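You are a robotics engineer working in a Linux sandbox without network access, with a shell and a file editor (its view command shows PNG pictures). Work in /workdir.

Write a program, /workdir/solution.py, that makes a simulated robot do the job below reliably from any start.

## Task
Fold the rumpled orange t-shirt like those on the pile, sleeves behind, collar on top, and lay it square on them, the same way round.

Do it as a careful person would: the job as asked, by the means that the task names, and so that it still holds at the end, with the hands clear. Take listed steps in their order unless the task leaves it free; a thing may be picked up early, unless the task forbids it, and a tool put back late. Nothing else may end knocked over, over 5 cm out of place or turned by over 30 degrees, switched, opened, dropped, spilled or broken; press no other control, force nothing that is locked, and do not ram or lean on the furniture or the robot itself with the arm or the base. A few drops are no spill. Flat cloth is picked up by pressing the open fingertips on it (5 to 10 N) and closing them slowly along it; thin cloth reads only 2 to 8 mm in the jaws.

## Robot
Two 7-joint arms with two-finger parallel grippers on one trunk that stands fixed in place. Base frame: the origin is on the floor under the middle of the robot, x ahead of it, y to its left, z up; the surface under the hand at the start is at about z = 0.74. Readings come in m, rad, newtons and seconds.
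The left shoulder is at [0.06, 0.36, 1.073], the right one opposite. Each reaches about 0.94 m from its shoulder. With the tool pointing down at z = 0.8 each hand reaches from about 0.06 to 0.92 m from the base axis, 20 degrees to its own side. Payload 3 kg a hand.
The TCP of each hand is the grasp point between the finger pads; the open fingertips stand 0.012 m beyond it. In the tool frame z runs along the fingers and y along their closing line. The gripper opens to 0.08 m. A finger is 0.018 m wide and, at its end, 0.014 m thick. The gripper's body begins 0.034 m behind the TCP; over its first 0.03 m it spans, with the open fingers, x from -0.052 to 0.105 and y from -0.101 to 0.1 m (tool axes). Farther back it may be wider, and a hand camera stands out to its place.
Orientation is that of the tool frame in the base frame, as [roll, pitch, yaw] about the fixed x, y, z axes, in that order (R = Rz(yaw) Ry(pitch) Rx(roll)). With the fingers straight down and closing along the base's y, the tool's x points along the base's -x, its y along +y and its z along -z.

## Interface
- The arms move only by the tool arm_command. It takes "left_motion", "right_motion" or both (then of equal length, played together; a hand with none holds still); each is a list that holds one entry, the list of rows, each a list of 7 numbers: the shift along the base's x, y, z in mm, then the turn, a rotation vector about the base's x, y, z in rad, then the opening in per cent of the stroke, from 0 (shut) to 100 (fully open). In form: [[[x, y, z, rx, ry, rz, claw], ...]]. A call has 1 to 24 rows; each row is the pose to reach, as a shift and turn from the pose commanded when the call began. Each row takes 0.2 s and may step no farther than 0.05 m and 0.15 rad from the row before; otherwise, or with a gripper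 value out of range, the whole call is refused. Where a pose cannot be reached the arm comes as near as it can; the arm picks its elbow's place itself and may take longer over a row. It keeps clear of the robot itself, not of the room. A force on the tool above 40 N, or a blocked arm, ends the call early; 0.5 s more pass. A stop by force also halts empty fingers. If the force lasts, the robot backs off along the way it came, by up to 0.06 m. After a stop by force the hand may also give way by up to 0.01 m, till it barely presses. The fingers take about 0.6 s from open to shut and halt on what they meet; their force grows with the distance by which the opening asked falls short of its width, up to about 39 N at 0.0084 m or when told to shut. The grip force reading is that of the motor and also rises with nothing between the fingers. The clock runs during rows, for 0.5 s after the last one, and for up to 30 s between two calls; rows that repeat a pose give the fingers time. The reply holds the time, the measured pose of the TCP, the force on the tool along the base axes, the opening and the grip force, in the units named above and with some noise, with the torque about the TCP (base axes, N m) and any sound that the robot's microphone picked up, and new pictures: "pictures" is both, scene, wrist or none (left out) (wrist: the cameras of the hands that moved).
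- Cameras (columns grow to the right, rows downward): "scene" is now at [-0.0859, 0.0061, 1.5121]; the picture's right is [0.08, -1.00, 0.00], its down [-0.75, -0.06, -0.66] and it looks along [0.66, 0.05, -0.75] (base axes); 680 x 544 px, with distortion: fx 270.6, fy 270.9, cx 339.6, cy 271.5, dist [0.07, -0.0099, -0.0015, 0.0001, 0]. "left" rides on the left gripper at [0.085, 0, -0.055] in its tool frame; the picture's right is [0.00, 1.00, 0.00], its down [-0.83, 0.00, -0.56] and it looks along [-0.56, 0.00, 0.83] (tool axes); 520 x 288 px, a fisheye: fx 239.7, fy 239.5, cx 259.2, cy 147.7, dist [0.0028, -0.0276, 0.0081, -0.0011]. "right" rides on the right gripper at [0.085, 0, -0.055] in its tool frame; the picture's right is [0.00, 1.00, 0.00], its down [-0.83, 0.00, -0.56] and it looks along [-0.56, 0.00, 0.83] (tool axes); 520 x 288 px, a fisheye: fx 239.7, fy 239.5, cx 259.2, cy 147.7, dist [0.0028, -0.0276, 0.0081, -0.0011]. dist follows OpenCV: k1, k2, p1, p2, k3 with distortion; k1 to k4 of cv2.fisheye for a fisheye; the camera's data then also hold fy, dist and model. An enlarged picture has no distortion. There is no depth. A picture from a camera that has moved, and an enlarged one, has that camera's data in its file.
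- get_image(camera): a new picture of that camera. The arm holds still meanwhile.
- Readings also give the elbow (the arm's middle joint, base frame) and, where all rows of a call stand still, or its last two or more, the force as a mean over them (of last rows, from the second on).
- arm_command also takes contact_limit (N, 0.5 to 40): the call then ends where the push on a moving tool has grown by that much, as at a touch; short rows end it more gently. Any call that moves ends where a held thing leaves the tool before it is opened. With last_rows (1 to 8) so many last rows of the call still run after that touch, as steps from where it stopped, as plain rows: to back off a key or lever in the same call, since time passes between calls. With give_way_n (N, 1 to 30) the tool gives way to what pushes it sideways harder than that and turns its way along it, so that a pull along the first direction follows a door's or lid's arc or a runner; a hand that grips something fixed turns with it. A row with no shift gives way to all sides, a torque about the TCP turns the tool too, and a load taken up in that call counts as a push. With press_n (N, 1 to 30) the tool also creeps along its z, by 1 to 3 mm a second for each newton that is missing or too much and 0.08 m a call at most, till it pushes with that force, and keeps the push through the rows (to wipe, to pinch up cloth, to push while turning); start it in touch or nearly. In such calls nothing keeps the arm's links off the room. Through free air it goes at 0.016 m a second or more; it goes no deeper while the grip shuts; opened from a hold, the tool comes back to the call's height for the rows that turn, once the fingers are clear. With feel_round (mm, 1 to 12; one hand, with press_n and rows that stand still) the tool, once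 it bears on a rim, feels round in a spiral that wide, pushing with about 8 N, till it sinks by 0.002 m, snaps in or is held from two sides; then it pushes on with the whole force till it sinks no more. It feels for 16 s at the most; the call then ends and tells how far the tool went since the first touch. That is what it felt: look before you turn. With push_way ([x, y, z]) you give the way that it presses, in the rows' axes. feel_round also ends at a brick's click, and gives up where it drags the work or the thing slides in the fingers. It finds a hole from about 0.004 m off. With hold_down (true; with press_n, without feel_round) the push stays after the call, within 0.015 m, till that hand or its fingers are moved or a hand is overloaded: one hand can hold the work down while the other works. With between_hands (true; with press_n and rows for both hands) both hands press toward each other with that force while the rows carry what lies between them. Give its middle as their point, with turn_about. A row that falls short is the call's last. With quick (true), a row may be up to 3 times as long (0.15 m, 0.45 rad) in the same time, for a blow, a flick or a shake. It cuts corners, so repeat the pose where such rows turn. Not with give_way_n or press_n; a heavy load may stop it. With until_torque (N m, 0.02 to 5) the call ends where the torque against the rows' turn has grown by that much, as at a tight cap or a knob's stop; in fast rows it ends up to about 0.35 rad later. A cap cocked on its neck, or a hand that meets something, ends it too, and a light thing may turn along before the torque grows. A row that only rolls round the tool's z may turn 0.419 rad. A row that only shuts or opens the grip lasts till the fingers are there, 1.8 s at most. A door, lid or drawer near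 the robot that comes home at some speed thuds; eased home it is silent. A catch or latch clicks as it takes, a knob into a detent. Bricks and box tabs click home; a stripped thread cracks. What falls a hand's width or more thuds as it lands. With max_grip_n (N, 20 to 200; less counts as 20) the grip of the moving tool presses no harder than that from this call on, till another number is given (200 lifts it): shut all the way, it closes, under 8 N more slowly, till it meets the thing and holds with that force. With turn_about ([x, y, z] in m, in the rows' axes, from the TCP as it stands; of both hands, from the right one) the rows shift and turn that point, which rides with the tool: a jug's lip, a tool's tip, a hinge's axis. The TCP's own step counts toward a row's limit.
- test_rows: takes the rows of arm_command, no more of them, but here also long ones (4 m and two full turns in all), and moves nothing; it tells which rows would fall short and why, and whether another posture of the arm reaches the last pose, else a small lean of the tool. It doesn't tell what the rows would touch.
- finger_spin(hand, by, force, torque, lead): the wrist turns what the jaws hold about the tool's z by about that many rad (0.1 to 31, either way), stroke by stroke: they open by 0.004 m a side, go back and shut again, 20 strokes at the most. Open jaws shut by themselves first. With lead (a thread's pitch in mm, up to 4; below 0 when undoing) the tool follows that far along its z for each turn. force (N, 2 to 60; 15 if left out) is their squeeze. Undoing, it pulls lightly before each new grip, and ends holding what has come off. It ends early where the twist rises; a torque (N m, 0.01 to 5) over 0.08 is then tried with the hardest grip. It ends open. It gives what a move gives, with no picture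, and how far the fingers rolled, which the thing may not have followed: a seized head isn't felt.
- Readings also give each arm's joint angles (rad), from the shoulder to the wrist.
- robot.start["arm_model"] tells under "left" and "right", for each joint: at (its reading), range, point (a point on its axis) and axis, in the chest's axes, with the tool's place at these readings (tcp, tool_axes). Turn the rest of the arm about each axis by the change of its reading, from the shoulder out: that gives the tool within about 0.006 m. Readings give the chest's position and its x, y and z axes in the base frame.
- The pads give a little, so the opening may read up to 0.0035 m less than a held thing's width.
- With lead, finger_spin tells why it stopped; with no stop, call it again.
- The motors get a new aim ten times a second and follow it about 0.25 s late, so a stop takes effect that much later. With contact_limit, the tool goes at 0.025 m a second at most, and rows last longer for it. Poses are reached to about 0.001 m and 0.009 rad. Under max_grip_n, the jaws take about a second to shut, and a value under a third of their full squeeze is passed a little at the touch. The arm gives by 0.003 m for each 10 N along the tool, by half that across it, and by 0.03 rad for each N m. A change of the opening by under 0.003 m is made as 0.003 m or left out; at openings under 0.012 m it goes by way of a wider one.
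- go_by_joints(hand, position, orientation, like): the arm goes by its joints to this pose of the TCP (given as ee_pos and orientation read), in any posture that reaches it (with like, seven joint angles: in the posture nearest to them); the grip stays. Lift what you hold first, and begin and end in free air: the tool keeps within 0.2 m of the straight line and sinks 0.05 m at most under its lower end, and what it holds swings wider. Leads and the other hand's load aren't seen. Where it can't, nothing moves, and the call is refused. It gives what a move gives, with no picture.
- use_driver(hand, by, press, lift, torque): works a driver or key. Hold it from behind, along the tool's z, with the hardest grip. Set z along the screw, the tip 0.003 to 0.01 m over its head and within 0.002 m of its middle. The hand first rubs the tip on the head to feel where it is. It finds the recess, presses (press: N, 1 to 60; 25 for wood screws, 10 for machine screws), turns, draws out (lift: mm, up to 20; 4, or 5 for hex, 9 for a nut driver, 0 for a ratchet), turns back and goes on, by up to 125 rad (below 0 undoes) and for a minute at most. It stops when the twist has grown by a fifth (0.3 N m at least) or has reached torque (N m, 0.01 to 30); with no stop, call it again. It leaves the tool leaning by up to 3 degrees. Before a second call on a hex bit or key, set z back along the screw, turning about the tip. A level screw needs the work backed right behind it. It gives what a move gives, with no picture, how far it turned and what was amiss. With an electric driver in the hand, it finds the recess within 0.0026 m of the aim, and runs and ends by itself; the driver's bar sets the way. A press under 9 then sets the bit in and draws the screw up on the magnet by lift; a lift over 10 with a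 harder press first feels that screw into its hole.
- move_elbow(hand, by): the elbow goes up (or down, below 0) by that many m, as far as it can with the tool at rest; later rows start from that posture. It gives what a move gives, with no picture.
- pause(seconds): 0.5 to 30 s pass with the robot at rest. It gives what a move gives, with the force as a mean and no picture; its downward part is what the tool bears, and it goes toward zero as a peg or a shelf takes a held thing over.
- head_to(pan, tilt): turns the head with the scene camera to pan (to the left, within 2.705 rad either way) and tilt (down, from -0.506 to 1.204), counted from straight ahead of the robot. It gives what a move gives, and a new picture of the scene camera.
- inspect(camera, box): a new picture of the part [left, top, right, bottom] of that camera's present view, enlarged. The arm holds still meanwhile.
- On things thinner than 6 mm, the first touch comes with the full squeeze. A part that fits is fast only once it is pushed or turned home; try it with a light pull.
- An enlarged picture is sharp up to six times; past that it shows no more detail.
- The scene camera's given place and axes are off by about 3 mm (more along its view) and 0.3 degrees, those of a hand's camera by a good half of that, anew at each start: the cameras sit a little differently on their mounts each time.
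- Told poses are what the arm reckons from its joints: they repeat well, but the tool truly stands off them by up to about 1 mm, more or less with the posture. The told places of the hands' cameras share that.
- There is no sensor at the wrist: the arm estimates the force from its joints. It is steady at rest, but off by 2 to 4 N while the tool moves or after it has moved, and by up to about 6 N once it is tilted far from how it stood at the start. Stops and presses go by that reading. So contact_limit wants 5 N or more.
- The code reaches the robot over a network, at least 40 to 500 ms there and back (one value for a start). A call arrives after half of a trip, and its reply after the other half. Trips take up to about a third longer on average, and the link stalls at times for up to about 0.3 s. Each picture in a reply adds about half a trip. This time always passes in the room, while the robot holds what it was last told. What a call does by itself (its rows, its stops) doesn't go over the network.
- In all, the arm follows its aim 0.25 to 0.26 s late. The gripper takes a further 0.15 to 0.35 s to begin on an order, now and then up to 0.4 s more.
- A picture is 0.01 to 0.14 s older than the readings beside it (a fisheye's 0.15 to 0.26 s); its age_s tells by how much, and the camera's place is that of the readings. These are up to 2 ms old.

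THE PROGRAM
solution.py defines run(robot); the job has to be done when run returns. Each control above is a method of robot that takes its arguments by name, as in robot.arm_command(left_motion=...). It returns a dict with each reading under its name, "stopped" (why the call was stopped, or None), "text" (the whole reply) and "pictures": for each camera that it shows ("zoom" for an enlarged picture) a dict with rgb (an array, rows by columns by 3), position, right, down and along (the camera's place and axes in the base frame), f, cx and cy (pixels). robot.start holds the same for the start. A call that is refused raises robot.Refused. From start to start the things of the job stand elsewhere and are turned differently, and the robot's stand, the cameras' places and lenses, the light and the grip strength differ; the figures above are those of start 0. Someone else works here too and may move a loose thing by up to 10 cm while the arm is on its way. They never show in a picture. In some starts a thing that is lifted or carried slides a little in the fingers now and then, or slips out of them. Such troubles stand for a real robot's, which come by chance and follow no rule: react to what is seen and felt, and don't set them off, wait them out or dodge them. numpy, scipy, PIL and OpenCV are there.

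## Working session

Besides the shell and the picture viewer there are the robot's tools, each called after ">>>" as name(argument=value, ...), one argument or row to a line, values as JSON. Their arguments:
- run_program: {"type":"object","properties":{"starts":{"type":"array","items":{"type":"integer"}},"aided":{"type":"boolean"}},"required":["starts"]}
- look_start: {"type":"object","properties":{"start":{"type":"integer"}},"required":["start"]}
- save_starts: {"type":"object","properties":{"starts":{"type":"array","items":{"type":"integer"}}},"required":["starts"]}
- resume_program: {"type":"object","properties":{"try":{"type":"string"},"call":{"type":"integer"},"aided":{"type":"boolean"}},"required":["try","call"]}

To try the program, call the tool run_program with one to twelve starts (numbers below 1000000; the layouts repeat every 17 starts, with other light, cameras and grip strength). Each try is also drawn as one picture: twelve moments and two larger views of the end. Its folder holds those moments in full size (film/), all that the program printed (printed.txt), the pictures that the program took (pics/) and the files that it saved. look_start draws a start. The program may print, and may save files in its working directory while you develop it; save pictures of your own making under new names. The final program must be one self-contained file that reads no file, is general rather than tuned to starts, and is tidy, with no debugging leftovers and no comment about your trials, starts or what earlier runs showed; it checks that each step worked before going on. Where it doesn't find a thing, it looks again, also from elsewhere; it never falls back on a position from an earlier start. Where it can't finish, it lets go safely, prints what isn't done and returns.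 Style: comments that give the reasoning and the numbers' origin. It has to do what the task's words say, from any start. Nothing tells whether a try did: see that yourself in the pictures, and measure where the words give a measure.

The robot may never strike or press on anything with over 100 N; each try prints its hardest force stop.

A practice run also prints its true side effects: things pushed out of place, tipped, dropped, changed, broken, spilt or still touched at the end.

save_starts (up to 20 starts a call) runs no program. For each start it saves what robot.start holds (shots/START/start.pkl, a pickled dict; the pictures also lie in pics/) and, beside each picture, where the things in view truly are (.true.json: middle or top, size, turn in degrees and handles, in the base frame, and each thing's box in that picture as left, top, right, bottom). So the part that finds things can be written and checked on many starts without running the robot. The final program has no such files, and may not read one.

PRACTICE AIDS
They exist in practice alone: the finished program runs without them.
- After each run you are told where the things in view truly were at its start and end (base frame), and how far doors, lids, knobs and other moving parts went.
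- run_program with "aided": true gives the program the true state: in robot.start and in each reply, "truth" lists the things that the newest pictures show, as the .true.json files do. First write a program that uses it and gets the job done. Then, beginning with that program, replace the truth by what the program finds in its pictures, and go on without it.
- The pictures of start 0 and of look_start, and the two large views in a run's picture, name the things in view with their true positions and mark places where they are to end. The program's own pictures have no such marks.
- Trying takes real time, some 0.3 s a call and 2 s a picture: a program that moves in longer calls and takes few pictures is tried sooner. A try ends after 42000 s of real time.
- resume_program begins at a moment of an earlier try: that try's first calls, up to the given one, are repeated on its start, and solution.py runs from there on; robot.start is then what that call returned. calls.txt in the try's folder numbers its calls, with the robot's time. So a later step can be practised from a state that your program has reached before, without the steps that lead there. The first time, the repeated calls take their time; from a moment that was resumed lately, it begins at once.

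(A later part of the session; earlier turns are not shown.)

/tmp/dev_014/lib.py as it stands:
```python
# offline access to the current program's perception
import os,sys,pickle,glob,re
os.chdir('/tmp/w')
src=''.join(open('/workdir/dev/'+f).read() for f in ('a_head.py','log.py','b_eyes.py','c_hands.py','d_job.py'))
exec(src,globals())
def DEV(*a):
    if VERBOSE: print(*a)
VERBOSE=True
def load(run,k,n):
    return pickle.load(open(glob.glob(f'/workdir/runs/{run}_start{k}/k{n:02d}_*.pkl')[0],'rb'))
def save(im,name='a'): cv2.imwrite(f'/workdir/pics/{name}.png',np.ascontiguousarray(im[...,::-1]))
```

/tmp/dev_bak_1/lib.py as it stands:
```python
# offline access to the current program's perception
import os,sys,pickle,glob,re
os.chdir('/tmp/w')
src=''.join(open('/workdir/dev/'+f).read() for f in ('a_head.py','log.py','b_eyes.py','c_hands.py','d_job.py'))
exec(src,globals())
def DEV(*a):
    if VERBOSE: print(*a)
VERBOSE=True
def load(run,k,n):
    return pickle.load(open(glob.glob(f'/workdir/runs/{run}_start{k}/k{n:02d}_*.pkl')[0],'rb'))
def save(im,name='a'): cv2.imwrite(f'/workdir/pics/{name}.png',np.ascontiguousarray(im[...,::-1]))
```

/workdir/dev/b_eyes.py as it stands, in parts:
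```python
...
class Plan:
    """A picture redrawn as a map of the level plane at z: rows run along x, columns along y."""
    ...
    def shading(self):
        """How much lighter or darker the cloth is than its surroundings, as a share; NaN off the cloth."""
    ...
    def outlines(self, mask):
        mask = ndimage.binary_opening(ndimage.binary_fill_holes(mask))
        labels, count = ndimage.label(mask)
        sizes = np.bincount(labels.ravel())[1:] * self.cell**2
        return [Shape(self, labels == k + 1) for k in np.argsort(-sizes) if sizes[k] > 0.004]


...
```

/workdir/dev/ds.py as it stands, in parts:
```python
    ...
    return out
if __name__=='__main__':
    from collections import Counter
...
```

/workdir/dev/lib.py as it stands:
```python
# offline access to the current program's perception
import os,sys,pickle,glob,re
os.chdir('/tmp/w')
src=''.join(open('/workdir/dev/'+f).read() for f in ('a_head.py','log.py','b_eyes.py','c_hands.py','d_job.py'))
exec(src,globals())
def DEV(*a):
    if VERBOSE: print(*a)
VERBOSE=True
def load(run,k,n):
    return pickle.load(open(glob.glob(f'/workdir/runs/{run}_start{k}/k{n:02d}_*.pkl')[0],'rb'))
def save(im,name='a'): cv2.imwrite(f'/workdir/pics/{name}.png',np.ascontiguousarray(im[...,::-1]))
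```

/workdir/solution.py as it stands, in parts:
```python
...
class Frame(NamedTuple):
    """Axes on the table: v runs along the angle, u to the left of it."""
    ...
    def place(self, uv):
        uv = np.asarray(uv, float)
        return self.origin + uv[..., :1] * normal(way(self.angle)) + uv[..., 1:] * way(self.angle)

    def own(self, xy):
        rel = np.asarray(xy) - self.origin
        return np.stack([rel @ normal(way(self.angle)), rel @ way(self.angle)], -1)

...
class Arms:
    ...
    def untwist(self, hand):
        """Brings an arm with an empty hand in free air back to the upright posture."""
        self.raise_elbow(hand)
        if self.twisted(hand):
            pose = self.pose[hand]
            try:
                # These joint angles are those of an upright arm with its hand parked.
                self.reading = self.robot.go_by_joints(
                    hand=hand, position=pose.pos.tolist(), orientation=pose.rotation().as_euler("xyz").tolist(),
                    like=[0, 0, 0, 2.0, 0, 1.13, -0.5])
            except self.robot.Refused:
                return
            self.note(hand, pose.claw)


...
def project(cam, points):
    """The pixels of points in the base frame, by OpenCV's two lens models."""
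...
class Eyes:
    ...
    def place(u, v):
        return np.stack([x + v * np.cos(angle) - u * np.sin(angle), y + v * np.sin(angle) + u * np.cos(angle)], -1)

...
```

>>> run_program(
  starts=[100,101,102,103,104,105,106,107,108,109,110,111],
  aided=false,
)

```text
start 100: the program ran to its end; ended at 290 s after 124 calls; force stops 0; side effects: none; picture: runs/040_start100/film.png
truly, at the start (base frame, m): orange t-shirt middle [0.516, 0.04, 0.768], its own corners (two of the hem, then the upper outer ends) [[0.519, -0.025, 0.742], [0.593, 0.029, 0.742], [0.609, 0.067, 0.741], [0.452, -0.028, 0.741]], the middle of its top edge [0.504, 0.141, 0.742], 20% lying open; folded orange t-shirt middle [0.497, -0.406, 0.771], turned -109.0 degrees; folded orange t-shirt middle [0.495, -0.4, 0.75], turned -111.0 degrees
truly, at the end (base frame, m): orange t-shirt middle [0.49, -0.409, 0.794], its own corners (two of the hem, then the upper outer ends) [[0.585, -0.408, 0.792], [0.549, -0.463, 0.79], [0.502, -0.503, 0.79], [0.551, -0.351, 0.796]], the middle of its top edge [0.604, -0.428, 0.783], 29% lying open; folded orange t-shirt middle [0.499, -0.407, 0.771], turned -110.0 degrees; folded orange t-shirt middle [0.496, -0.404, 0.75], turned -112.0 degrees

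start 101: the program ran to its end; ended at 462 s after 217 calls; force stops 0; side effects: none; picture: runs/040_start101/film.png
truly, at the start (base frame, m): orange t-shirt middle [0.428, -0.136, 0.768], its own corners (two of the hem, then the upper outer ends) [[0.402, -0.196, 0.742], [0.492, -0.18, 0.742], [0.523, -0.154, 0.741], [0.341, -0.168, 0.741]], the middle of its top edge [0.463, -0.04, 0.742], 20% lying open; folded orange t-shirt middle [0.411, -0.428, 0.771], turned -121.0 degrees; folded orange t-shirt middle [0.409, -0.42, 0.75], turned -124.0 degrees
truly, at the end (base frame, m): orange t-shirt middle [0.401, -0.42, 0.795], its own corners (two of the hem, then the upper outer ends) [[0.482, -0.457, 0.794], [0.469, -0.474, 0.798], [0.41, -0.492, 0.796], [0.471, -0.352, 0.783]], the middle of its top edge [0.484, -0.478, 0.786], 27% lying open; folded orange t-shirt middle [0.409, -0.428, 0.771], turned -124.0 degrees; folded orange t-shirt middle [0.408, -0.423, 0.75], turned -124.0 degrees
Starting anew: a side of the strip has swung open

start 102: the program ran to its end; ended at 251 s after 126 calls; force stops 0; side effects: none; picture: runs/040_start102/film.png
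truly, at the start (base frame, m): orange t-shirt middle [0.578, -0.022, 0.768], its own corners (two of the hem, then the upper outer ends) [[0.558, -0.084, 0.742], [0.646, -0.058, 0.742], [0.674, -0.029, 0.741], [0.494, -0.064, 0.741]], the middle of its top edge [0.601, 0.077, 0.742], 20% lying open; folded orange t-shirt middle [0.529, -0.428, 0.771], turned -58.0 degrees; folded orange t-shirt middle [0.525, -0.43, 0.75], turned -61.0 degrees
truly, at the end (base frame, m): orange t-shirt middle [0.524, -0.427, 0.794], its own corners (two of the hem, then the upper outer ends) [[0.576, -0.388, 0.79], [0.606, -0.415, 0.79], [0.576, -0.413, 0.786], [0.515, -0.343, 0.798]], the middle of its top edge [0.623, -0.372, 0.783], 29% lying open; folded orange t-shirt middle [0.53, -0.43, 0.771], turned -60.0 degrees; folded orange t-shirt middle [0.527, -0.434, 0.75], turned -61.0 degrees

start 103: the program ran to its end; ended at 599 s after 264 calls; force stops 0; side effects: none; picture: runs/040_start103/film.png
truly, at the start (base frame, m): orange t-shirt middle [0.414, 0.098, 0.768], its own corners (two of the hem, then the upper outer ends) [[0.387, 0.038, 0.742], [0.478, 0.054, 0.742], [0.509, 0.081, 0.741], [0.326, 0.065, 0.741]], the middle of its top edge [0.447, 0.194, 0.742], 21% lying open; folded orange t-shirt middle [0.411, -0.374, 0.771], turned -57.0 degrees; folded orange t-shirt middle [0.406, -0.375, 0.75], turned -59.0 degrees
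truly, at the end (base frame, m): orange t-shirt middle [0.399, -0.383, 0.794], its own corners (two of the hem, then the upper outer ends) [[0.457, -0.315, 0.79], [0.465, -0.351, 0.793], [0.446, -0.397, 0.796], [0.402, -0.31, 0.791]], the middle of its top edge [0.481, -0.317, 0.784], 26% lying open; folded orange t-shirt middle [0.411, -0.374, 0.771], turned -57.0 degrees; folded orange t-shirt middle [0.406, -0.375, 0.75], turned -59.0 degrees

start 104: the program ran to its end; ended at 301 s after 137 calls; force stops 0; side effects: none; picture: runs/040_start104/film.png
truly, at the start (base frame, m): orange t-shirt middle [0.529, -0.112, 0.768], its own corners (two of the hem, then the upper outer ends) [[0.507, -0.173, 0.742], [0.596, -0.151, 0.742], [0.625, -0.123, 0.741], [0.444, -0.15, 0.741]], the middle of its top edge [0.557, -0.014, 0.742], 20% lying open; folded orange t-shirt middle [0.582, -0.482, 0.771], turned -120.0 degrees; folded orange t-shirt middle [0.58, -0.474, 0.75], turned -123.0 degrees
truly, at the end (base frame, m): orange t-shirt middle [0.581, -0.484, 0.795], its own corners (two of the hem, then the upper outer ends) [[0.664, -0.513, 0.794], [0.625, -0.537, 0.795], [0.585, -0.57, 0.791], [0.642, -0.427, 0.79]], the middle of its top edge [0.67, -0.545, 0.783], 27% lying open; folded orange t-shirt middle [0.585, -0.484, 0.771], turned -123.0 degrees; folded orange t-shirt middle [0.582, -0.478, 0.75], turned -124.0 degrees

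start 105: the program ran to its end; ended at 240 s after 122 calls; force stops 0; side effects: none; picture: runs/040_start105/film.png
truly, at the start (base frame, m): orange t-shirt middle [0.481, 0.085, 0.768], its own corners (two of the hem, then the upper outer ends) [[0.483, 0.02, 0.742], [0.558, 0.074, 0.742], [0.574, 0.111, 0.741], [0.416, 0.018, 0.741]], the middle of its top edge [0.47, 0.186, 0.742], 20% lying open; folded orange t-shirt middle [0.452, -0.391, 0.771], turned -104.0 degrees; folded orange t-shirt middle [0.45, -0.39, 0.75], turned -106.0 degrees
truly, at the end (base frame, m): orange t-shirt middle [0.438, -0.386, 0.795], its own corners (two of the hem, then the upper outer ends) [[0.523, -0.39, 0.798], [0.508, -0.423, 0.794], [0.451, -0.451, 0.796], [0.479, -0.306, 0.791]], the middle of its top edge [0.541, -0.413, 0.783], 27% lying open; folded orange t-shirt middle [0.451, -0.392, 0.771], turned -106.0 degrees; folded orange t-shirt middle [0.448, -0.394, 0.75], turned -107.0 degrees

start 106: the program ran to its end; ended at 300 s after 119 calls; force stops 0; side effects: none; picture: runs/040_start106/film.png
truly, at the start (base frame, m): orange t-shirt middle [0.706, 0.048, 0.768], its own corners (two of the hem, then the upper outer ends) [[0.716, -0.017, 0.742], [0.784, 0.046, 0.742], [0.796, 0.085, 0.741], [0.65, -0.026, 0.741]], the middle of its top edge [0.683, 0.147, 0.742], 20% lying open; folded orange t-shirt middle [0.706, -0.412, 0.771], turned -74.0 degrees; folded orange t-shirt middle [0.704, -0.404, 0.75], turned -76.0 degrees
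truly, at the end (base frame, m): orange t-shirt middle [0.685, -0.417, 0.795], its own corners (two of the hem, then the upper outer ends) [[0.768, -0.403, 0.791], [0.765, -0.404, 0.798], [0.722, -0.46, 0.799], [0.686, -0.33, 0.785]], the middle of its top edge [0.781, -0.386, 0.786], 26% lying open; folded orange t-shirt middle [0.701, -0.415, 0.771], turned -76.0 degrees; folded orange t-shirt middle [0.7, -0.41, 0.75], turned -77.0 degrees

start 107: the program ran to its end; ended at 283 s after 124 calls; force stops 0; side effects: none; picture: runs/040_start107/film.png
truly, at the start (base frame, m): orange t-shirt middle [0.55, -0.072, 0.768], its own corners (two of the hem, then the upper outer ends) [[0.52, -0.131, 0.742], [0.611, -0.119, 0.742], [0.644, -0.095, 0.741], [0.461, -0.1, 0.741]], the middle of its top edge [0.589, 0.022, 0.742], 20% lying open; folded orange t-shirt middle [0.585, -0.509, 0.771], turned -113.0 degrees; folded orange t-shirt middle [0.583, -0.501, 0.75], turned -115.0 degrees
truly, at the end (base frame, m): orange t-shirt middle [0.582, -0.514, 0.794], its own corners (two of the hem, then the upper outer ends) [[0.667, -0.521, 0.79], [0.634, -0.563, 0.79], [0.585, -0.574, 0.794], [0.668, -0.449, 0.795]], the middle of its top edge [0.687, -0.562, 0.783], 28% lying open; folded orange t-shirt middle [0.587, -0.51, 0.771], turned -114.0 degrees; folded orange t-shirt middle [0.584, -0.504, 0.75], turned -116.0 degrees

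start 108: the program ran to its end; ended at 280 s after 124 calls; force stops 0; side effects: none; picture: runs/040_start108/film.png
truly, at the start (base frame, m): orange t-shirt middle [0.478, 0.159, 0.768], its own corners (two of the hem, then the upper outer ends) [[0.469, 0.095, 0.742], [0.552, 0.135, 0.742], [0.575, 0.169, 0.741], [0.403, 0.105, 0.741]], the middle of its top edge [0.485, 0.261, 0.742], 20% lying open; folded orange t-shirt middle [0.465, -0.196, 0.771], turned -99.0 degrees; folded orange t-shirt middle [0.463, -0.198, 0.75], turned -102.0 degrees
truly, at the end (base frame, m): orange t-shirt middle [0.446, -0.196, 0.795], its own corners (two of the hem, then the upper outer ends) [[0.534, -0.204, 0.796], [0.535, -0.235, 0.792], [0.432, -0.264, 0.792], [0.488, -0.14, 0.79]], the middle of its top edge [0.548, -0.21, 0.789], 26% lying open; folded orange t-shirt middle [0.463, -0.2, 0.771], turned -98.0 degrees; folded orange t-shirt middle [0.461, -0.204, 0.75], turned -98.0 degrees

start 109: the program ran to its end; ended at 259 s after 132 calls; force stops 0; side effects: none; picture: runs/040_start109/film.png
truly, at the start (base frame, m): orange t-shirt middle [0.58, 0.14, 0.768], its own corners (two of the hem, then the upper outer ends) [[0.579, 0.075, 0.742], [0.656, 0.124, 0.742], [0.675, 0.16, 0.741], [0.512, 0.077, 0.741]], the middle of its top edge [0.576, 0.242, 0.742], 21% lying open; folded orange t-shirt middle [0.615, -0.278, 0.771], turned -123.0 degrees; folded orange t-shirt middle [0.614, -0.27, 0.75], turned -126.0 degrees
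truly, at the end (base frame, m): orange t-shirt middle [0.614, -0.268, 0.795], its own corners (two of the hem, then the upper outer ends) [[0.689, -0.302, 0.794], [0.664, -0.337, 0.801], [0.6, -0.339, 0.795], [0.666, -0.195, 0.801]], the middle of its top edge [0.697, -0.33, 0.785], 27% lying open; folded orange t-shirt middle [0.61, -0.275, 0.771], turned -124.0 degrees; folded orange t-shirt middle [0.606, -0.269, 0.75], turned -126.0 degrees

start 110: the program ran to its end; ended at 1005 s after 443 calls; force stops 0; side effects: none; picture: runs/040_start110/film.png
truly, at the start (base frame, m): orange t-shirt middle [0.527, 0.013, 0.768], its own corners (two of the hem, then the upper outer ends) [[0.511, -0.051, 0.742], [0.598, -0.019, 0.742], [0.624, 0.012, 0.741], [0.446, -0.034, 0.741]], the middle of its top edge [0.544, 0.113, 0.742], 20% lying open; folded orange t-shirt middle [0.568, -0.41, 0.771], turned -95.0 degrees; folded orange t-shirt middle [0.567, -0.411, 0.75], turned -98.0 degrees
truly, at the end (base frame, m): orange t-shirt middle [0.566, -0.407, 0.794], its own corners (two of the hem, then the upper outer ends) [[0.657, -0.392, 0.798], [0.632, -0.439, 0.792], [0.618, -0.496, 0.792], [0.592, -0.334, 0.79]], the middle of its top edge [0.676, -0.409, 0.783], 28% lying open; folded orange t-shirt middle [0.568, -0.41, 0.771], turned -96.0 degrees; folded orange t-shirt middle [0.567, -0.415, 0.75], turned -98.0 degrees
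Starting anew: the shirt doesn't lie square on the pile
Starting anew: a side of the strip has swung open

start 111: the program ran to its end; ended at 270 s after 125 calls; force stops 0; side effects: none; picture: runs/040_start111/film.png
truly, at the start (base frame, m): orange t-shirt middle [0.537, 0.023, 0.768], its own corners (two of the hem, then the upper outer ends) [[0.498, -0.03, 0.742], [0.59, -0.033, 0.742], [0.626, -0.014, 0.741], [0.444, 0.01, 0.741]], the middle of its top edge [0.59, 0.11, 0.742], 20% lying open; folded orange t-shirt middle [0.461, -0.435, 0.771], turned -99.0 degrees; folded orange t-shirt middle [0.459, -0.437, 0.75], turned -102.0 degrees
truly, at the end (base frame, m): orange t-shirt middle [0.446, -0.431, 0.796], its own corners (two of the hem, then the upper outer ends) [[0.536, -0.428, 0.8], [0.529, -0.474, 0.797], [0.46, -0.496, 0.792], [0.478, -0.362, 0.795]], the middle of its top edge [0.55, -0.447, 0.791], 26% lying open; folded orange t-shirt middle [0.461, -0.437, 0.771], turned -101.0 degrees; folded orange t-shirt middle [0.459, -0.442, 0.75], turned -102.0 degrees
```

```bash
cd /workdir/dev; md5sum ../solution.py; for d in ../runs/040_start*; do echo $d $(ls $d/pics/*_right.png | tail -2 | xargs -n1 basename) $(tail -1 $d/calls.txt); done; cat > t30.py <<'E'
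import sys; sys.path.insert(0,'/workdir/dev')
from lib import *
import json
END={100:(.499,-.407,-110),101:(.409,-.428,-124),102:(.53,-.43,-60),103:(.411,-.374,-57),104:(.585,-.484,-123),105:(.451,-.392,-106),106:(.701,-.415,-76),107:(.587,-.51,-114),108:(.463,-.2,-98),109:(.61,-.275,-124),110:(.568,-.41,-96),111:(.461,-.437,-101)}
def cam_of(f):
    cam={k:(np.array(v) if isinstance(v,list) else v) for k,v in json.load(open(f[:-3]+'json')).items()}
    cam['rgb']=cv2.imread(f)[...,::-1].copy(); return cam
def upright(cam,frame,z,cell,half=0.15):
    g=np.arange(half,-half,-cell); uv=np.stack(np.meshgrid(g,g),-1)
    xy=frame.place(uv); p=project(cam,np.dstack([xy,np.full(xy.shape[:2],z)])).astype(np.float32)
    return cv2.remap(cam['rgb'],p[...,0],p[...,1],cv2.INTER_CUBIC)
if __name__=='__main__':
  tiles=[]; cell=0.00065
  for k,(x,y,a) in END.items():
    fr=Frame(np.array([x,y]),math.radians(a+90))
    cams=[cam_of(f) for f in sorted(glob.glob(f'/workdir/runs/040_start{k}/pics/*_right.png'))[-2:]]
    cams.sort(key=lambda c:-fr.own(c['position'][:2])[0])
    a,b=(upright(c,fr,0.795,cell) for c in cams); n=a.shape[1]//2
    im=np.hstack([a[:,:n],b[:,n:]]).copy(); im=np.clip(im*(170/np.percentile(im[...,0],60)),0,255).astype(np.uint8)
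    for m,col in((0,(0,255,0)),(.015,(0,120,255))):
        w,l=int((.0945+m)/cell),int((.1145+m)/cell); cv2.rectangle(im,(n-w,n-l),(n+w,n+l),col,1)
    cv2.putText(im,str(k),(5,20),0,0.7,(255,255,0),2); tiles.append(im)
  save(np.vstack([np.hstack(tiles[i:i+4]) for i in range(0,12,4)]))
E
python3 t30.py
```

```text
b442dccff80c7aab57feb9dde317410b  ../solution.py
../runs/040_start100 149_right.png 151_right.png 124 290.2 s arm_command
../runs/040_start101 246_right.png 248_right.png 217 462.2 s arm_command
../runs/040_start102 149_right.png 151_right.png 126 251.2 s arm_command
../runs/040_start103 296_right.png 298_right.png 264 598.6 s arm_command
../runs/040_start104 163_right.png 165_right.png 137 300.7 s arm_command
../runs/040_start105 145_right.png 147_right.png 122 240.2 s arm_command
../runs/040_start106 143_right.png 145_right.png 119 299.3 s arm_command
../runs/040_start107 146_right.png 148_right.png 124 283.0 s arm_command
../runs/040_start108 147_right.png 149_right.png 124 279.5 s arm_command
../runs/040_start109 156_right.png 158_right.png 132 259.0 s arm_command
../runs/040_start110 476_right.png 479_right.png 443 1005.1 s arm_command
../runs/040_start111 149_right.png 151_right.png 125 269.9 s arm_command
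```

View /workdir/pics/a.png

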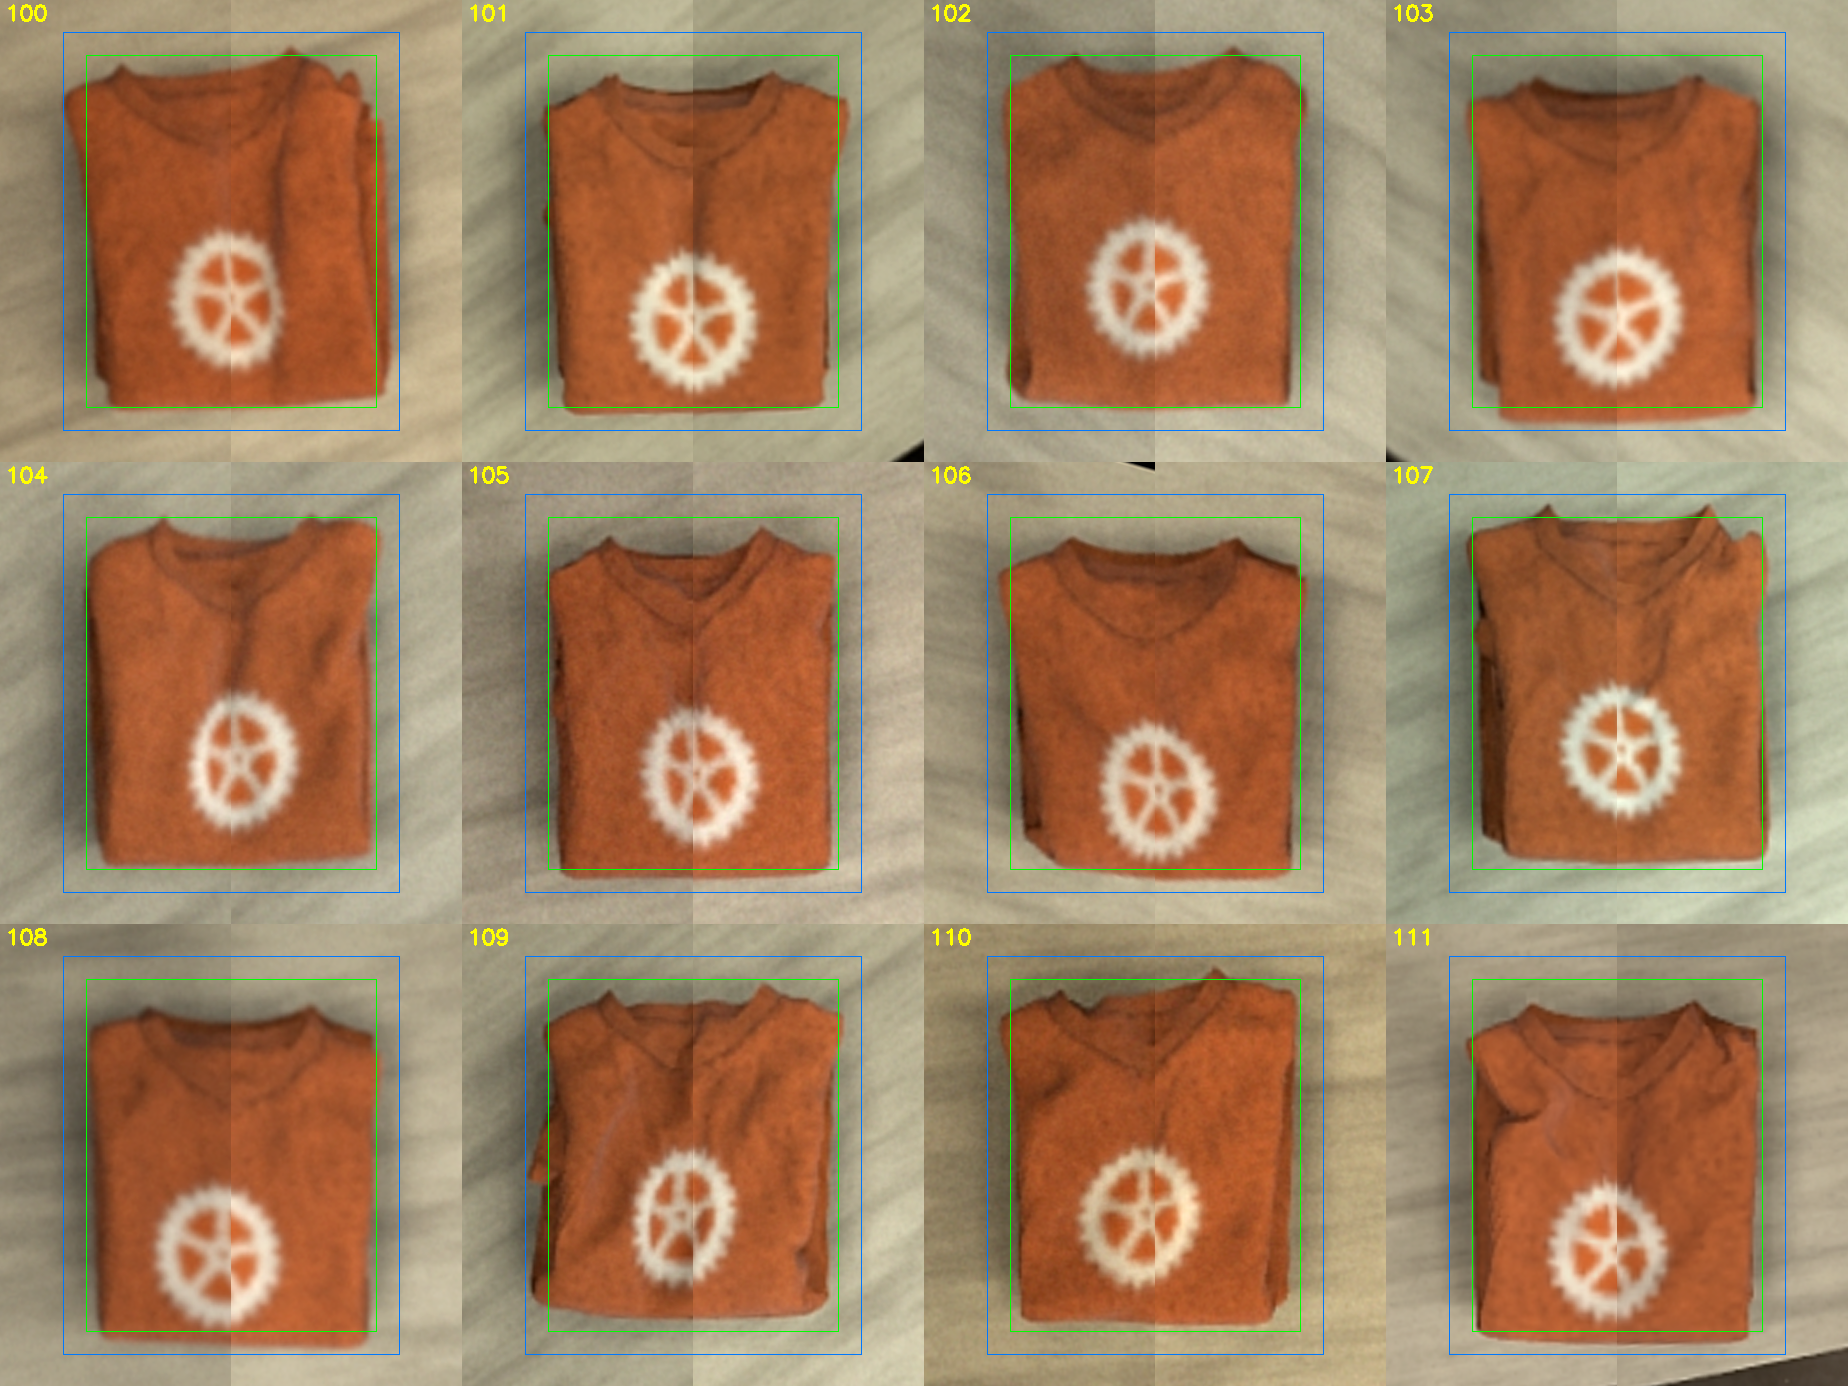

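```bash
cd /workdir/dev; cat > t31.py <<'E'
from t30 import *
import lib; lib.VERBOSE=False
NECK={100:(.604,-.428),101:(.484,-.478),102:(.623,-.372),103:(.481,-.317),104:(.67,-.545),105:(.541,-.413),106:(.781,-.386),107:(.687,-.562),108:(.548,-.21),109:(.697,-.33),110:(.676,-.409),111:(.55,-.447)}
tiles=[]
for k,(x,y,a) in END.items():
    fr=Frame(np.array([x,y]),math.radians(a+90)); c=fr.origin
    fs=sorted(glob.glob(f'/workdir/runs/040_start{k}/pics/*_right.png'))
    cams=[cam_of(f) for f in fs[-2:]]; cams.sort(key=lambda q:-fr.own(q['position'][:2])[0])
    P=[Plan(q,.79,c-.2,c+.2) for q in cams]; uv=fr.own(P[0].xy)
    s=P[0].outlines(np.where(uv[...,0]>0,P[0].orange,P[1].orange))[0]; r=fr.own(s.rim)
    chest=(abs(uv)<.073).all(-1); sh=np.nanstd([p.shading()[chest] for p in P])
    print(k,'beyond pile mm: right %+.0f left %+.0f fold %+.0f collar %+.0f'%tuple(1000*np.array([-r[:,0].min()-.0945,r[:,0].max()-.0945,-r[:,1].min()-.1145,r[:,1].max()-.1145])),'size',(np.ptp(r,axis=0)*1000).round(),'neck uv',(fr.own(np.array(NECK[k]))*1000).round(),'shading %.3f'%sh)
    im=cv2.imread(f'/workdir/runs/040_start{k}/film.png')[600:,:,::-1]
    tiles.append(cv2.resize(im,None,fx=.75,fy=.75))
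save(np.vstack([np.hstack(tiles[i:i+2]) for i in range(0,12,2)]))
E
python3 t31.py
```

```text
100 beyond pile mm: right +9 left +13 fold +2 collar +3 size [211. 235.] neck uv [ 16. 106.] shading 0.037
101 beyond pile mm: right +5 left +2 fold +5 collar -13 size [196. 221.] neck uv [ 0. 90.] shading 0.033
102 beyond pile mm: right +2 left +3 fold +2 collar +3 size [195. 234.] neck uv [  4. 110.] shading 0.025
103 beyond pile mm: right -3 left +2 fold +10 collar -15 size [189. 224.] neck uv [10. 90.] shading 0.030
104 beyond pile mm: right +1 left -1 fold -2 collar -1 size [189. 226.] neck uv [ -5. 105.] shading 0.038
105 beyond pile mm: right -3 left -0 fold +6 collar -8 size [185. 227.] neck uv [ 5. 92.] shading 0.036
106 beyond pile mm: right +3 left +6 fold +7 collar -14 size [198. 222.] neck uv [ 9. 85.] shading 0.033
107 beyond pile mm: right +2 left +1 fold -5 collar +5 size [192. 229.] neck uv [ -7. 113.] shading 0.037
108 beyond pile mm: right +2 left -3 fold +11 collar -19 size [188. 221.] neck uv [ 2. 86.] shading 0.029
109 beyond pile mm: right +2 left +11 fold -8 collar -5 size [202. 216.] neck uv [  3. 103.] shading 0.046
110 beyond pile mm: right -3 left +6 fold -3 collar +5 size [192. 231.] neck uv [ 12. 107.] shading 0.035
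111 beyond pile mm: right -3 left +2 fold +8 collar -16 size [188. 222.] neck uv [ 7. 89.] shading 0.040
```

View /workdir/pics/a.png

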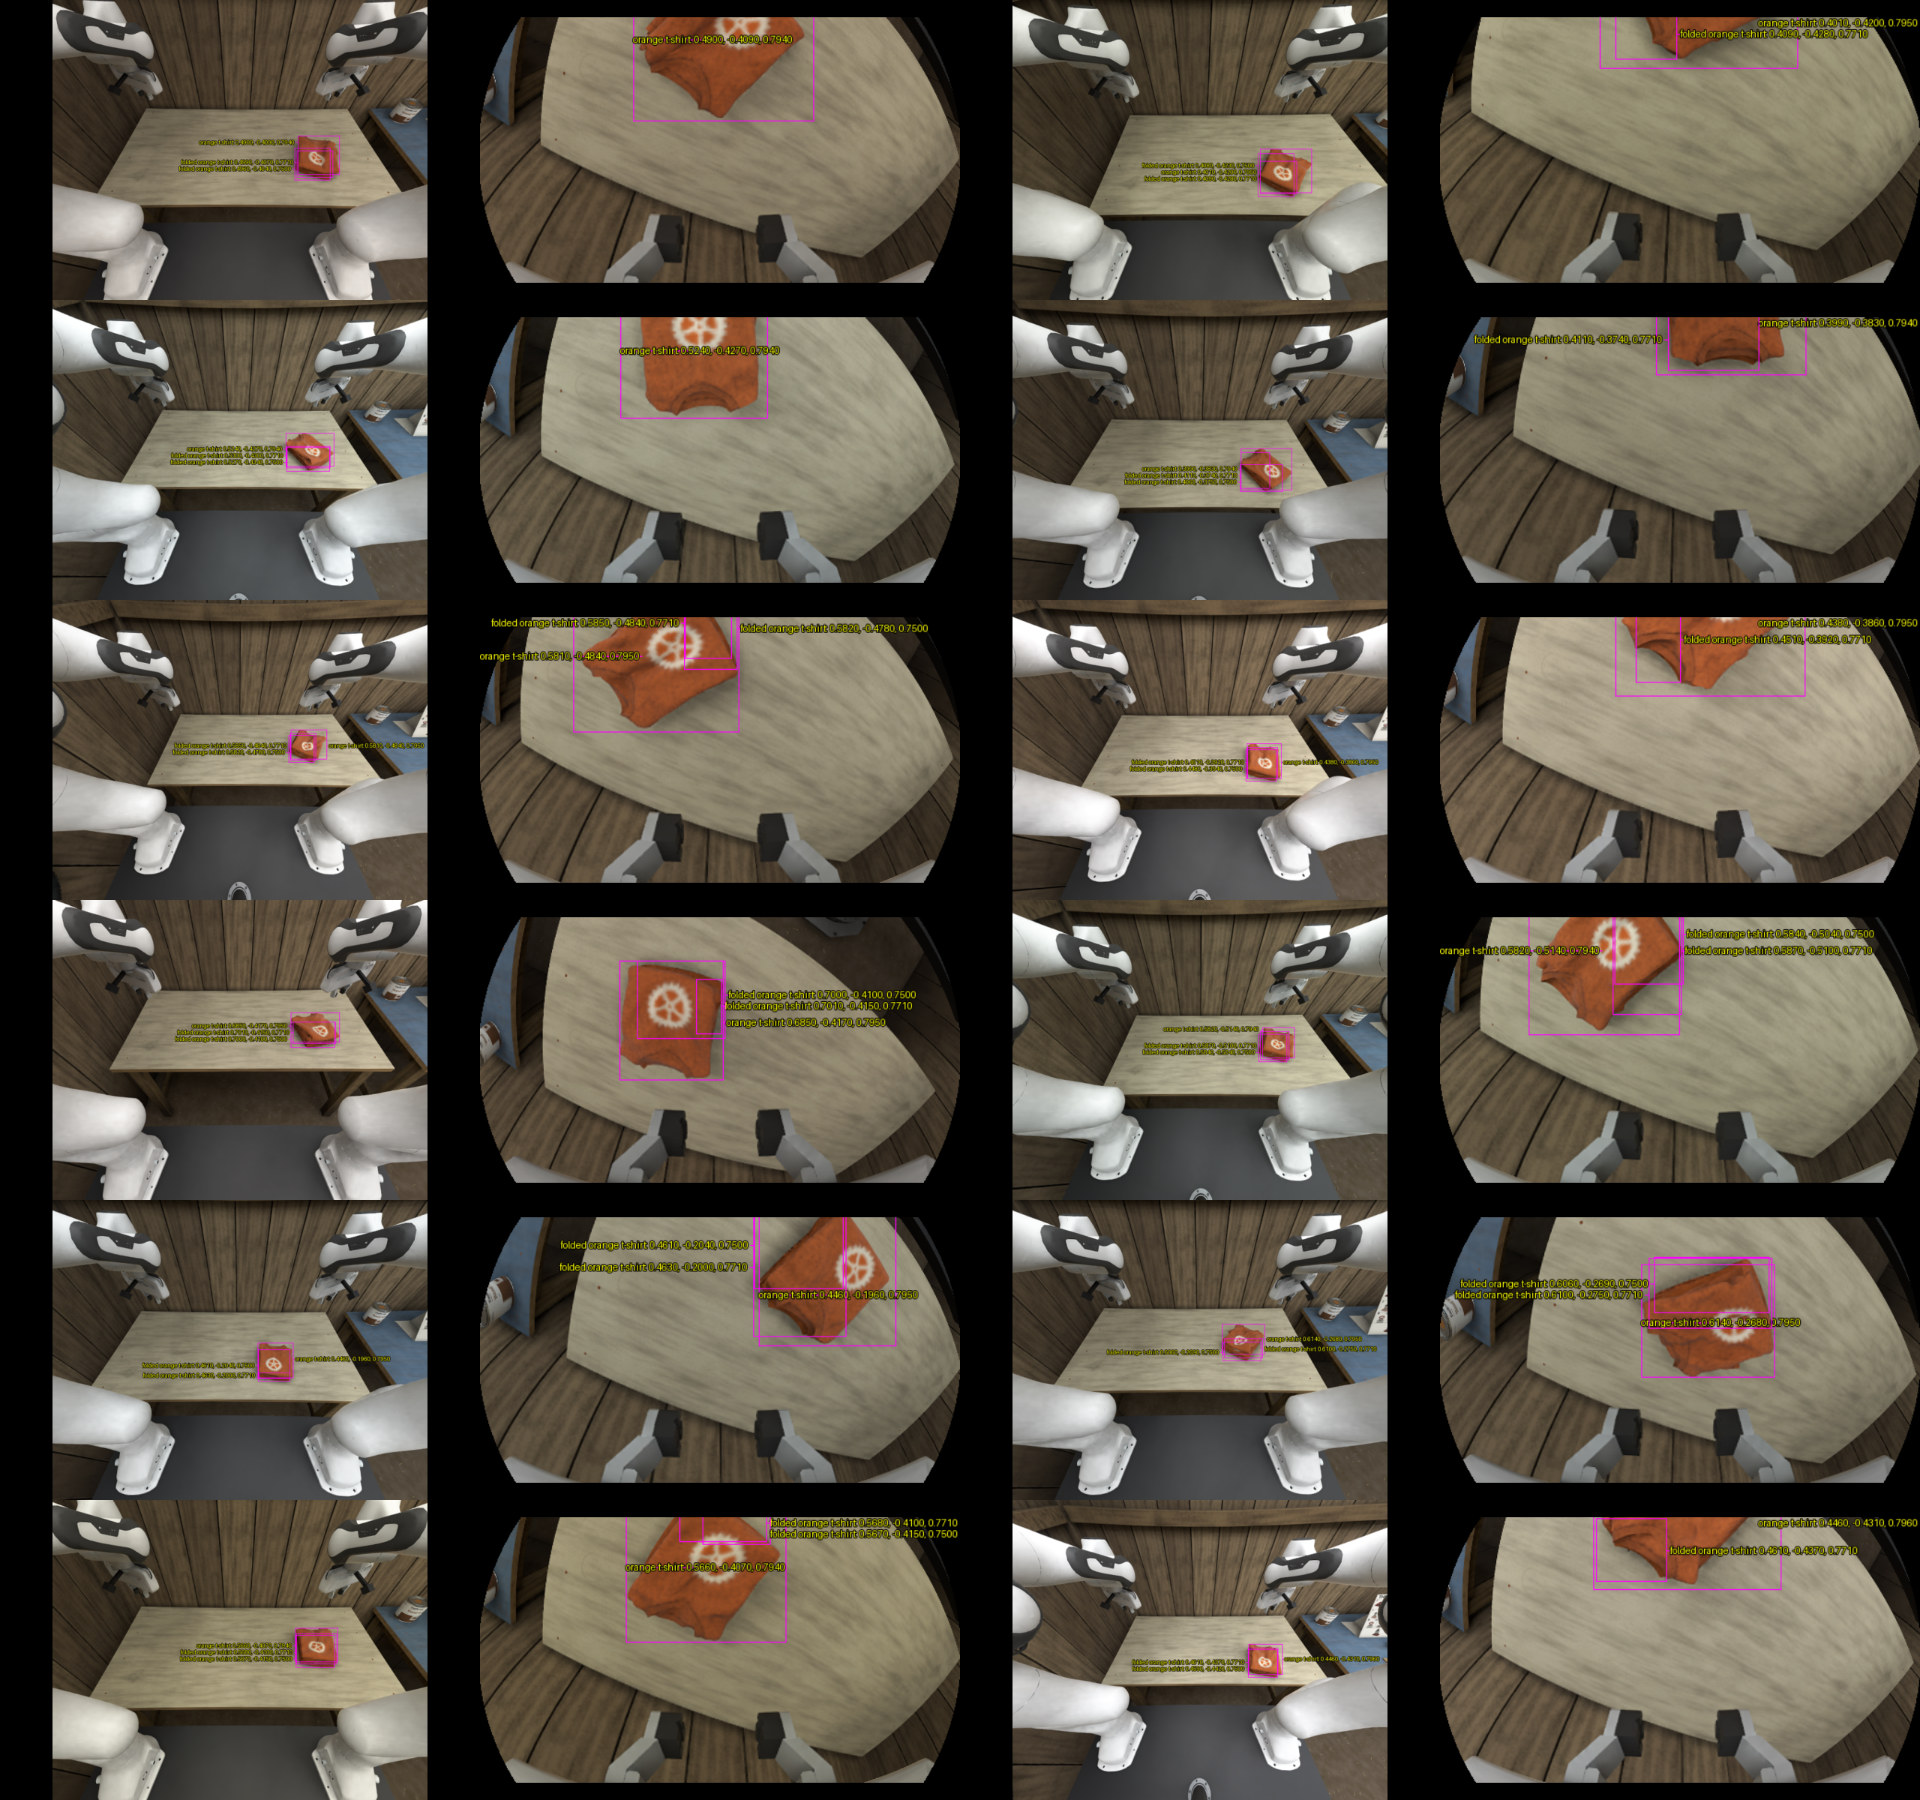

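View /workdir/runs/040_start103/film.png

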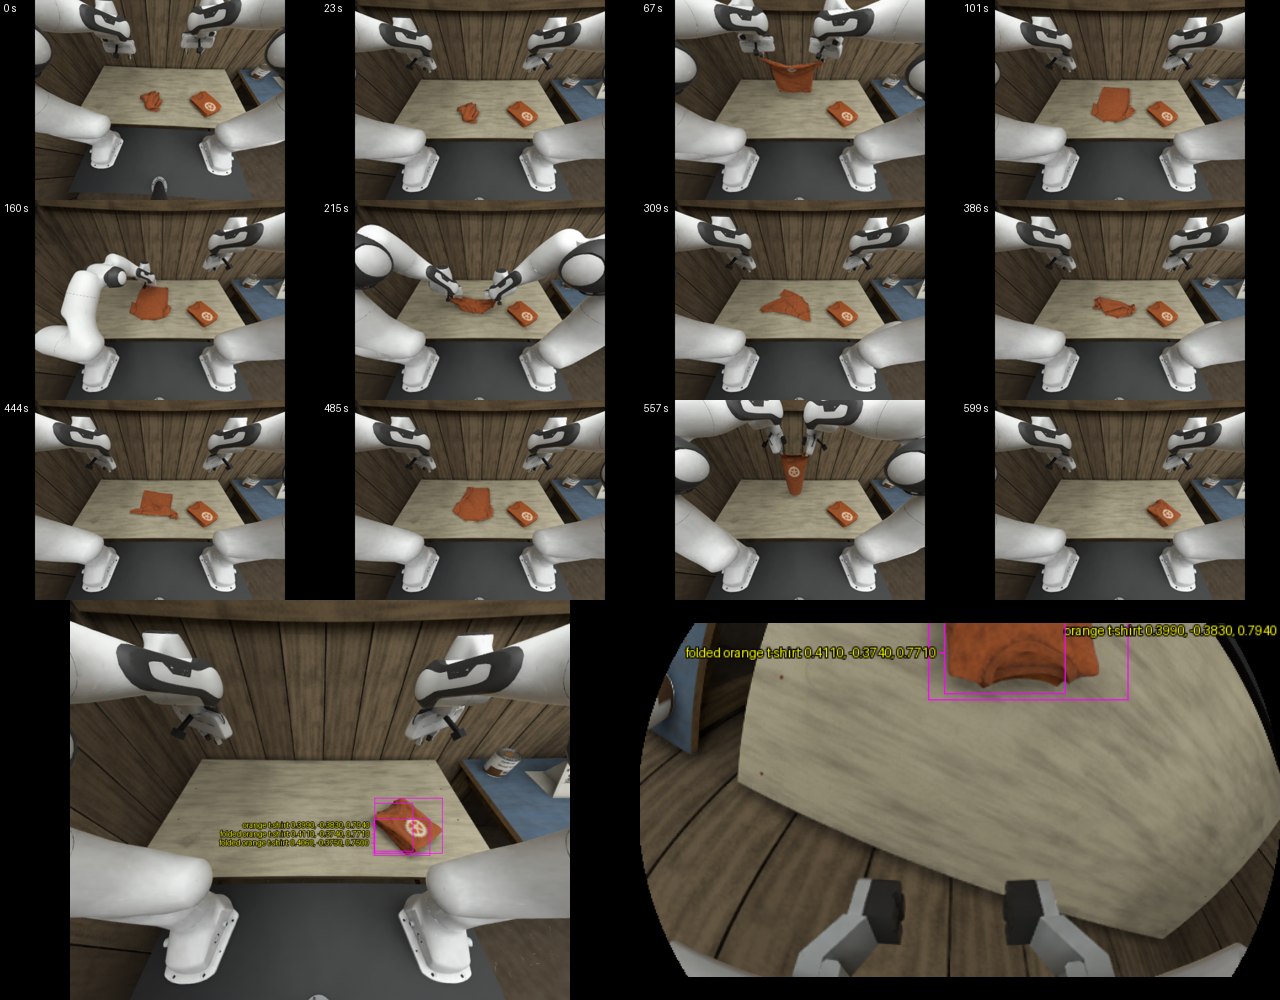

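View /workdir/runs/040_start110/film.png

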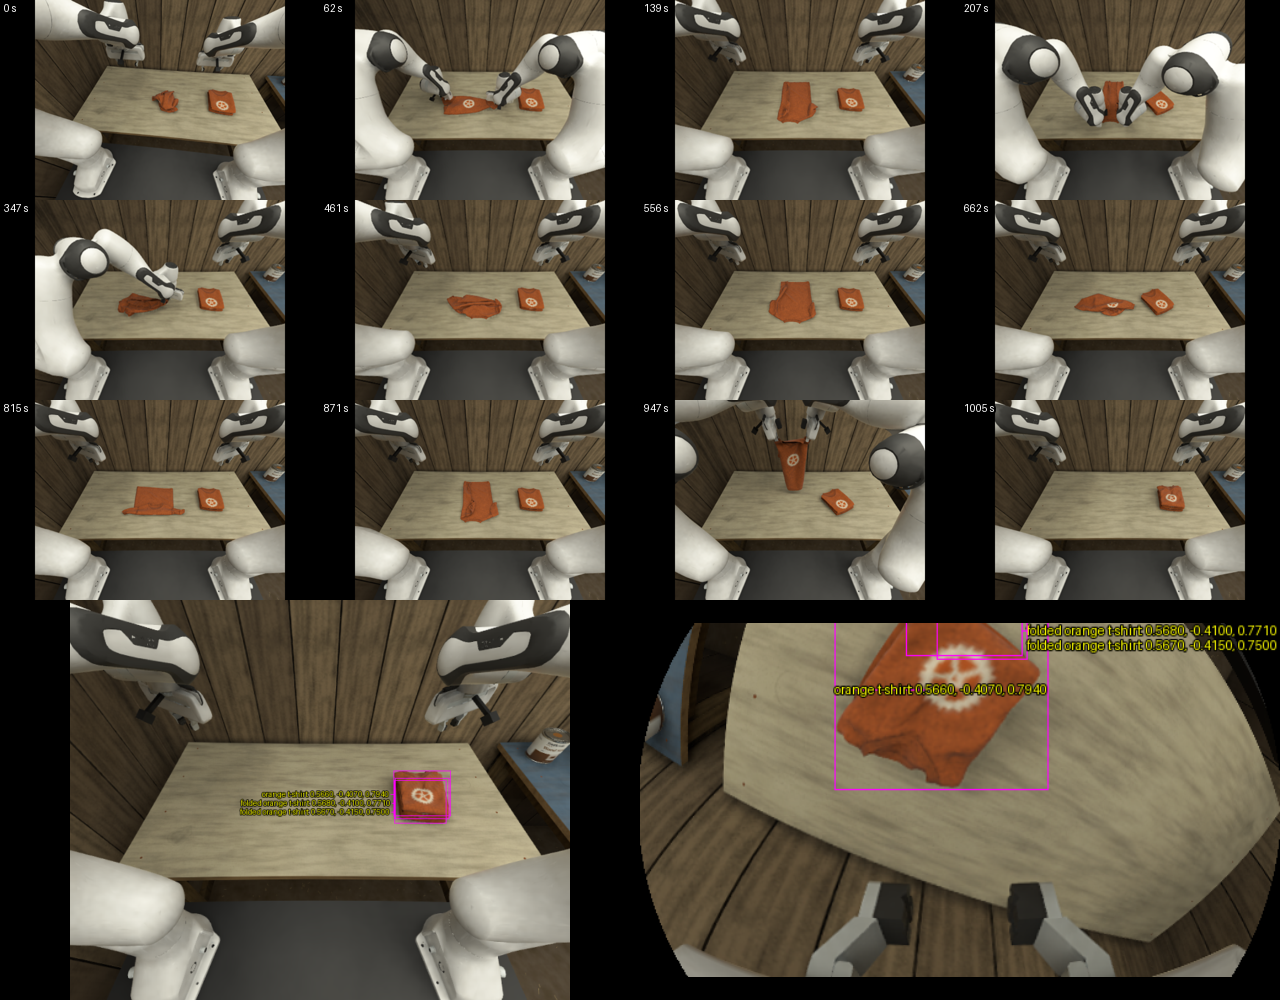

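```bash
cd /workdir/dev; cat > t32.py <<'E'
from t30 import *
tiles=[]
for k in (109,111,100,104):
    x,y,a=END[k]; fr=Frame(np.array([x,y]),math.radians(a+90))
    fs=sorted(glob.glob(f'/workdir/runs/040_start{k}/pics/*_right.png'))
    row=[upright(cam_of(f),fr,z,0.00065) for f,z in((fs[0],.777),(fs[-2],.795),(fs[-1],.795))]
    row=[np.clip(im*(170/np.percentile(im[...,0],60)),0,255).astype(np.uint8) for im in row]
    for im,t in zip(row,('pile before','end a','end b')): cv2.putText(im,f'{k} {t}',(5,20),0,0.7,(255,255,0),2)
    tiles.append(np.vstack(row))
save(np.hstack(tiles))
rows=[]; N=128
for k in (101,103,104,110):
    t=[]
    for f in sorted(glob.glob(f'/workdir/runs/040_start{k}/pics/*_zoom.png'))[1:]:
        im=cv2.resize(cv2.imread(f)[...,::-1],(N,N),interpolation=cv2.INTER_AREA).copy(); cv2.putText(im,f'{k}/{os.path.basename(f)[:3]}',(2,12),0,0.4,(255,255,0),1); t.append(im)
    while len(t)%15: t.append(t[0]*0)
    rows+=[np.hstack(t[i:i+15]) for i in range(0,len(t),15)]
save(np.vstack(rows),'b')
E
python3 t32.py; cd ../runs; for k in 100 101 102 103 104 105 106 107 108 109 110 111; do echo -n "$k: "; awk '{if($4=="arm_command")n++; else if($4=="inspect"){printf "%d ",n;n=0}} END{print n}' 040_start$k/calls.txt; done; ls 040_start109
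```

```text
100: 8 0 10 8 7 6 5 5 6 13 2 18
101: 8 0 8 9 7 5 5 5 5 13 4 14 8 9 7 6 5 5 5 13 2 11
102: 8 0 11 9 7 5 6 5 5 14 2 18
103: 8 0 9 10 7 7 9 9 8 9 9 8 9 10 8 8 10 10 7 5 6 5 5 9 2 14
104: 8 0 10 9 9 7 6 5 5 6 14 2 18
105: 8 0 9 9 7 5 5 5 5 14 2 17
106: 8 0 10 9 7 5 5 7 5 14 2 13
107: 8 0 10 9 7 5 5 5 5 14 2 18
108: 8 0 13 9 8 6 5 5 5 14 2 13
109: 8 0 9 9 7 6 5 5 5 15 2 23
110: 8 0 10 9 7 5 5 5 6 14 2 19 16 10 9 9 8 9 9 9 8 5 5 5 5 15 4 14 9 9 9 9 7 5 5 6 5 14 2 18
111: 8 0 10 9 7 6 5 6 5 13 2 18
calls.txt
film
film.png
pics
printed.txt
solution.py
```

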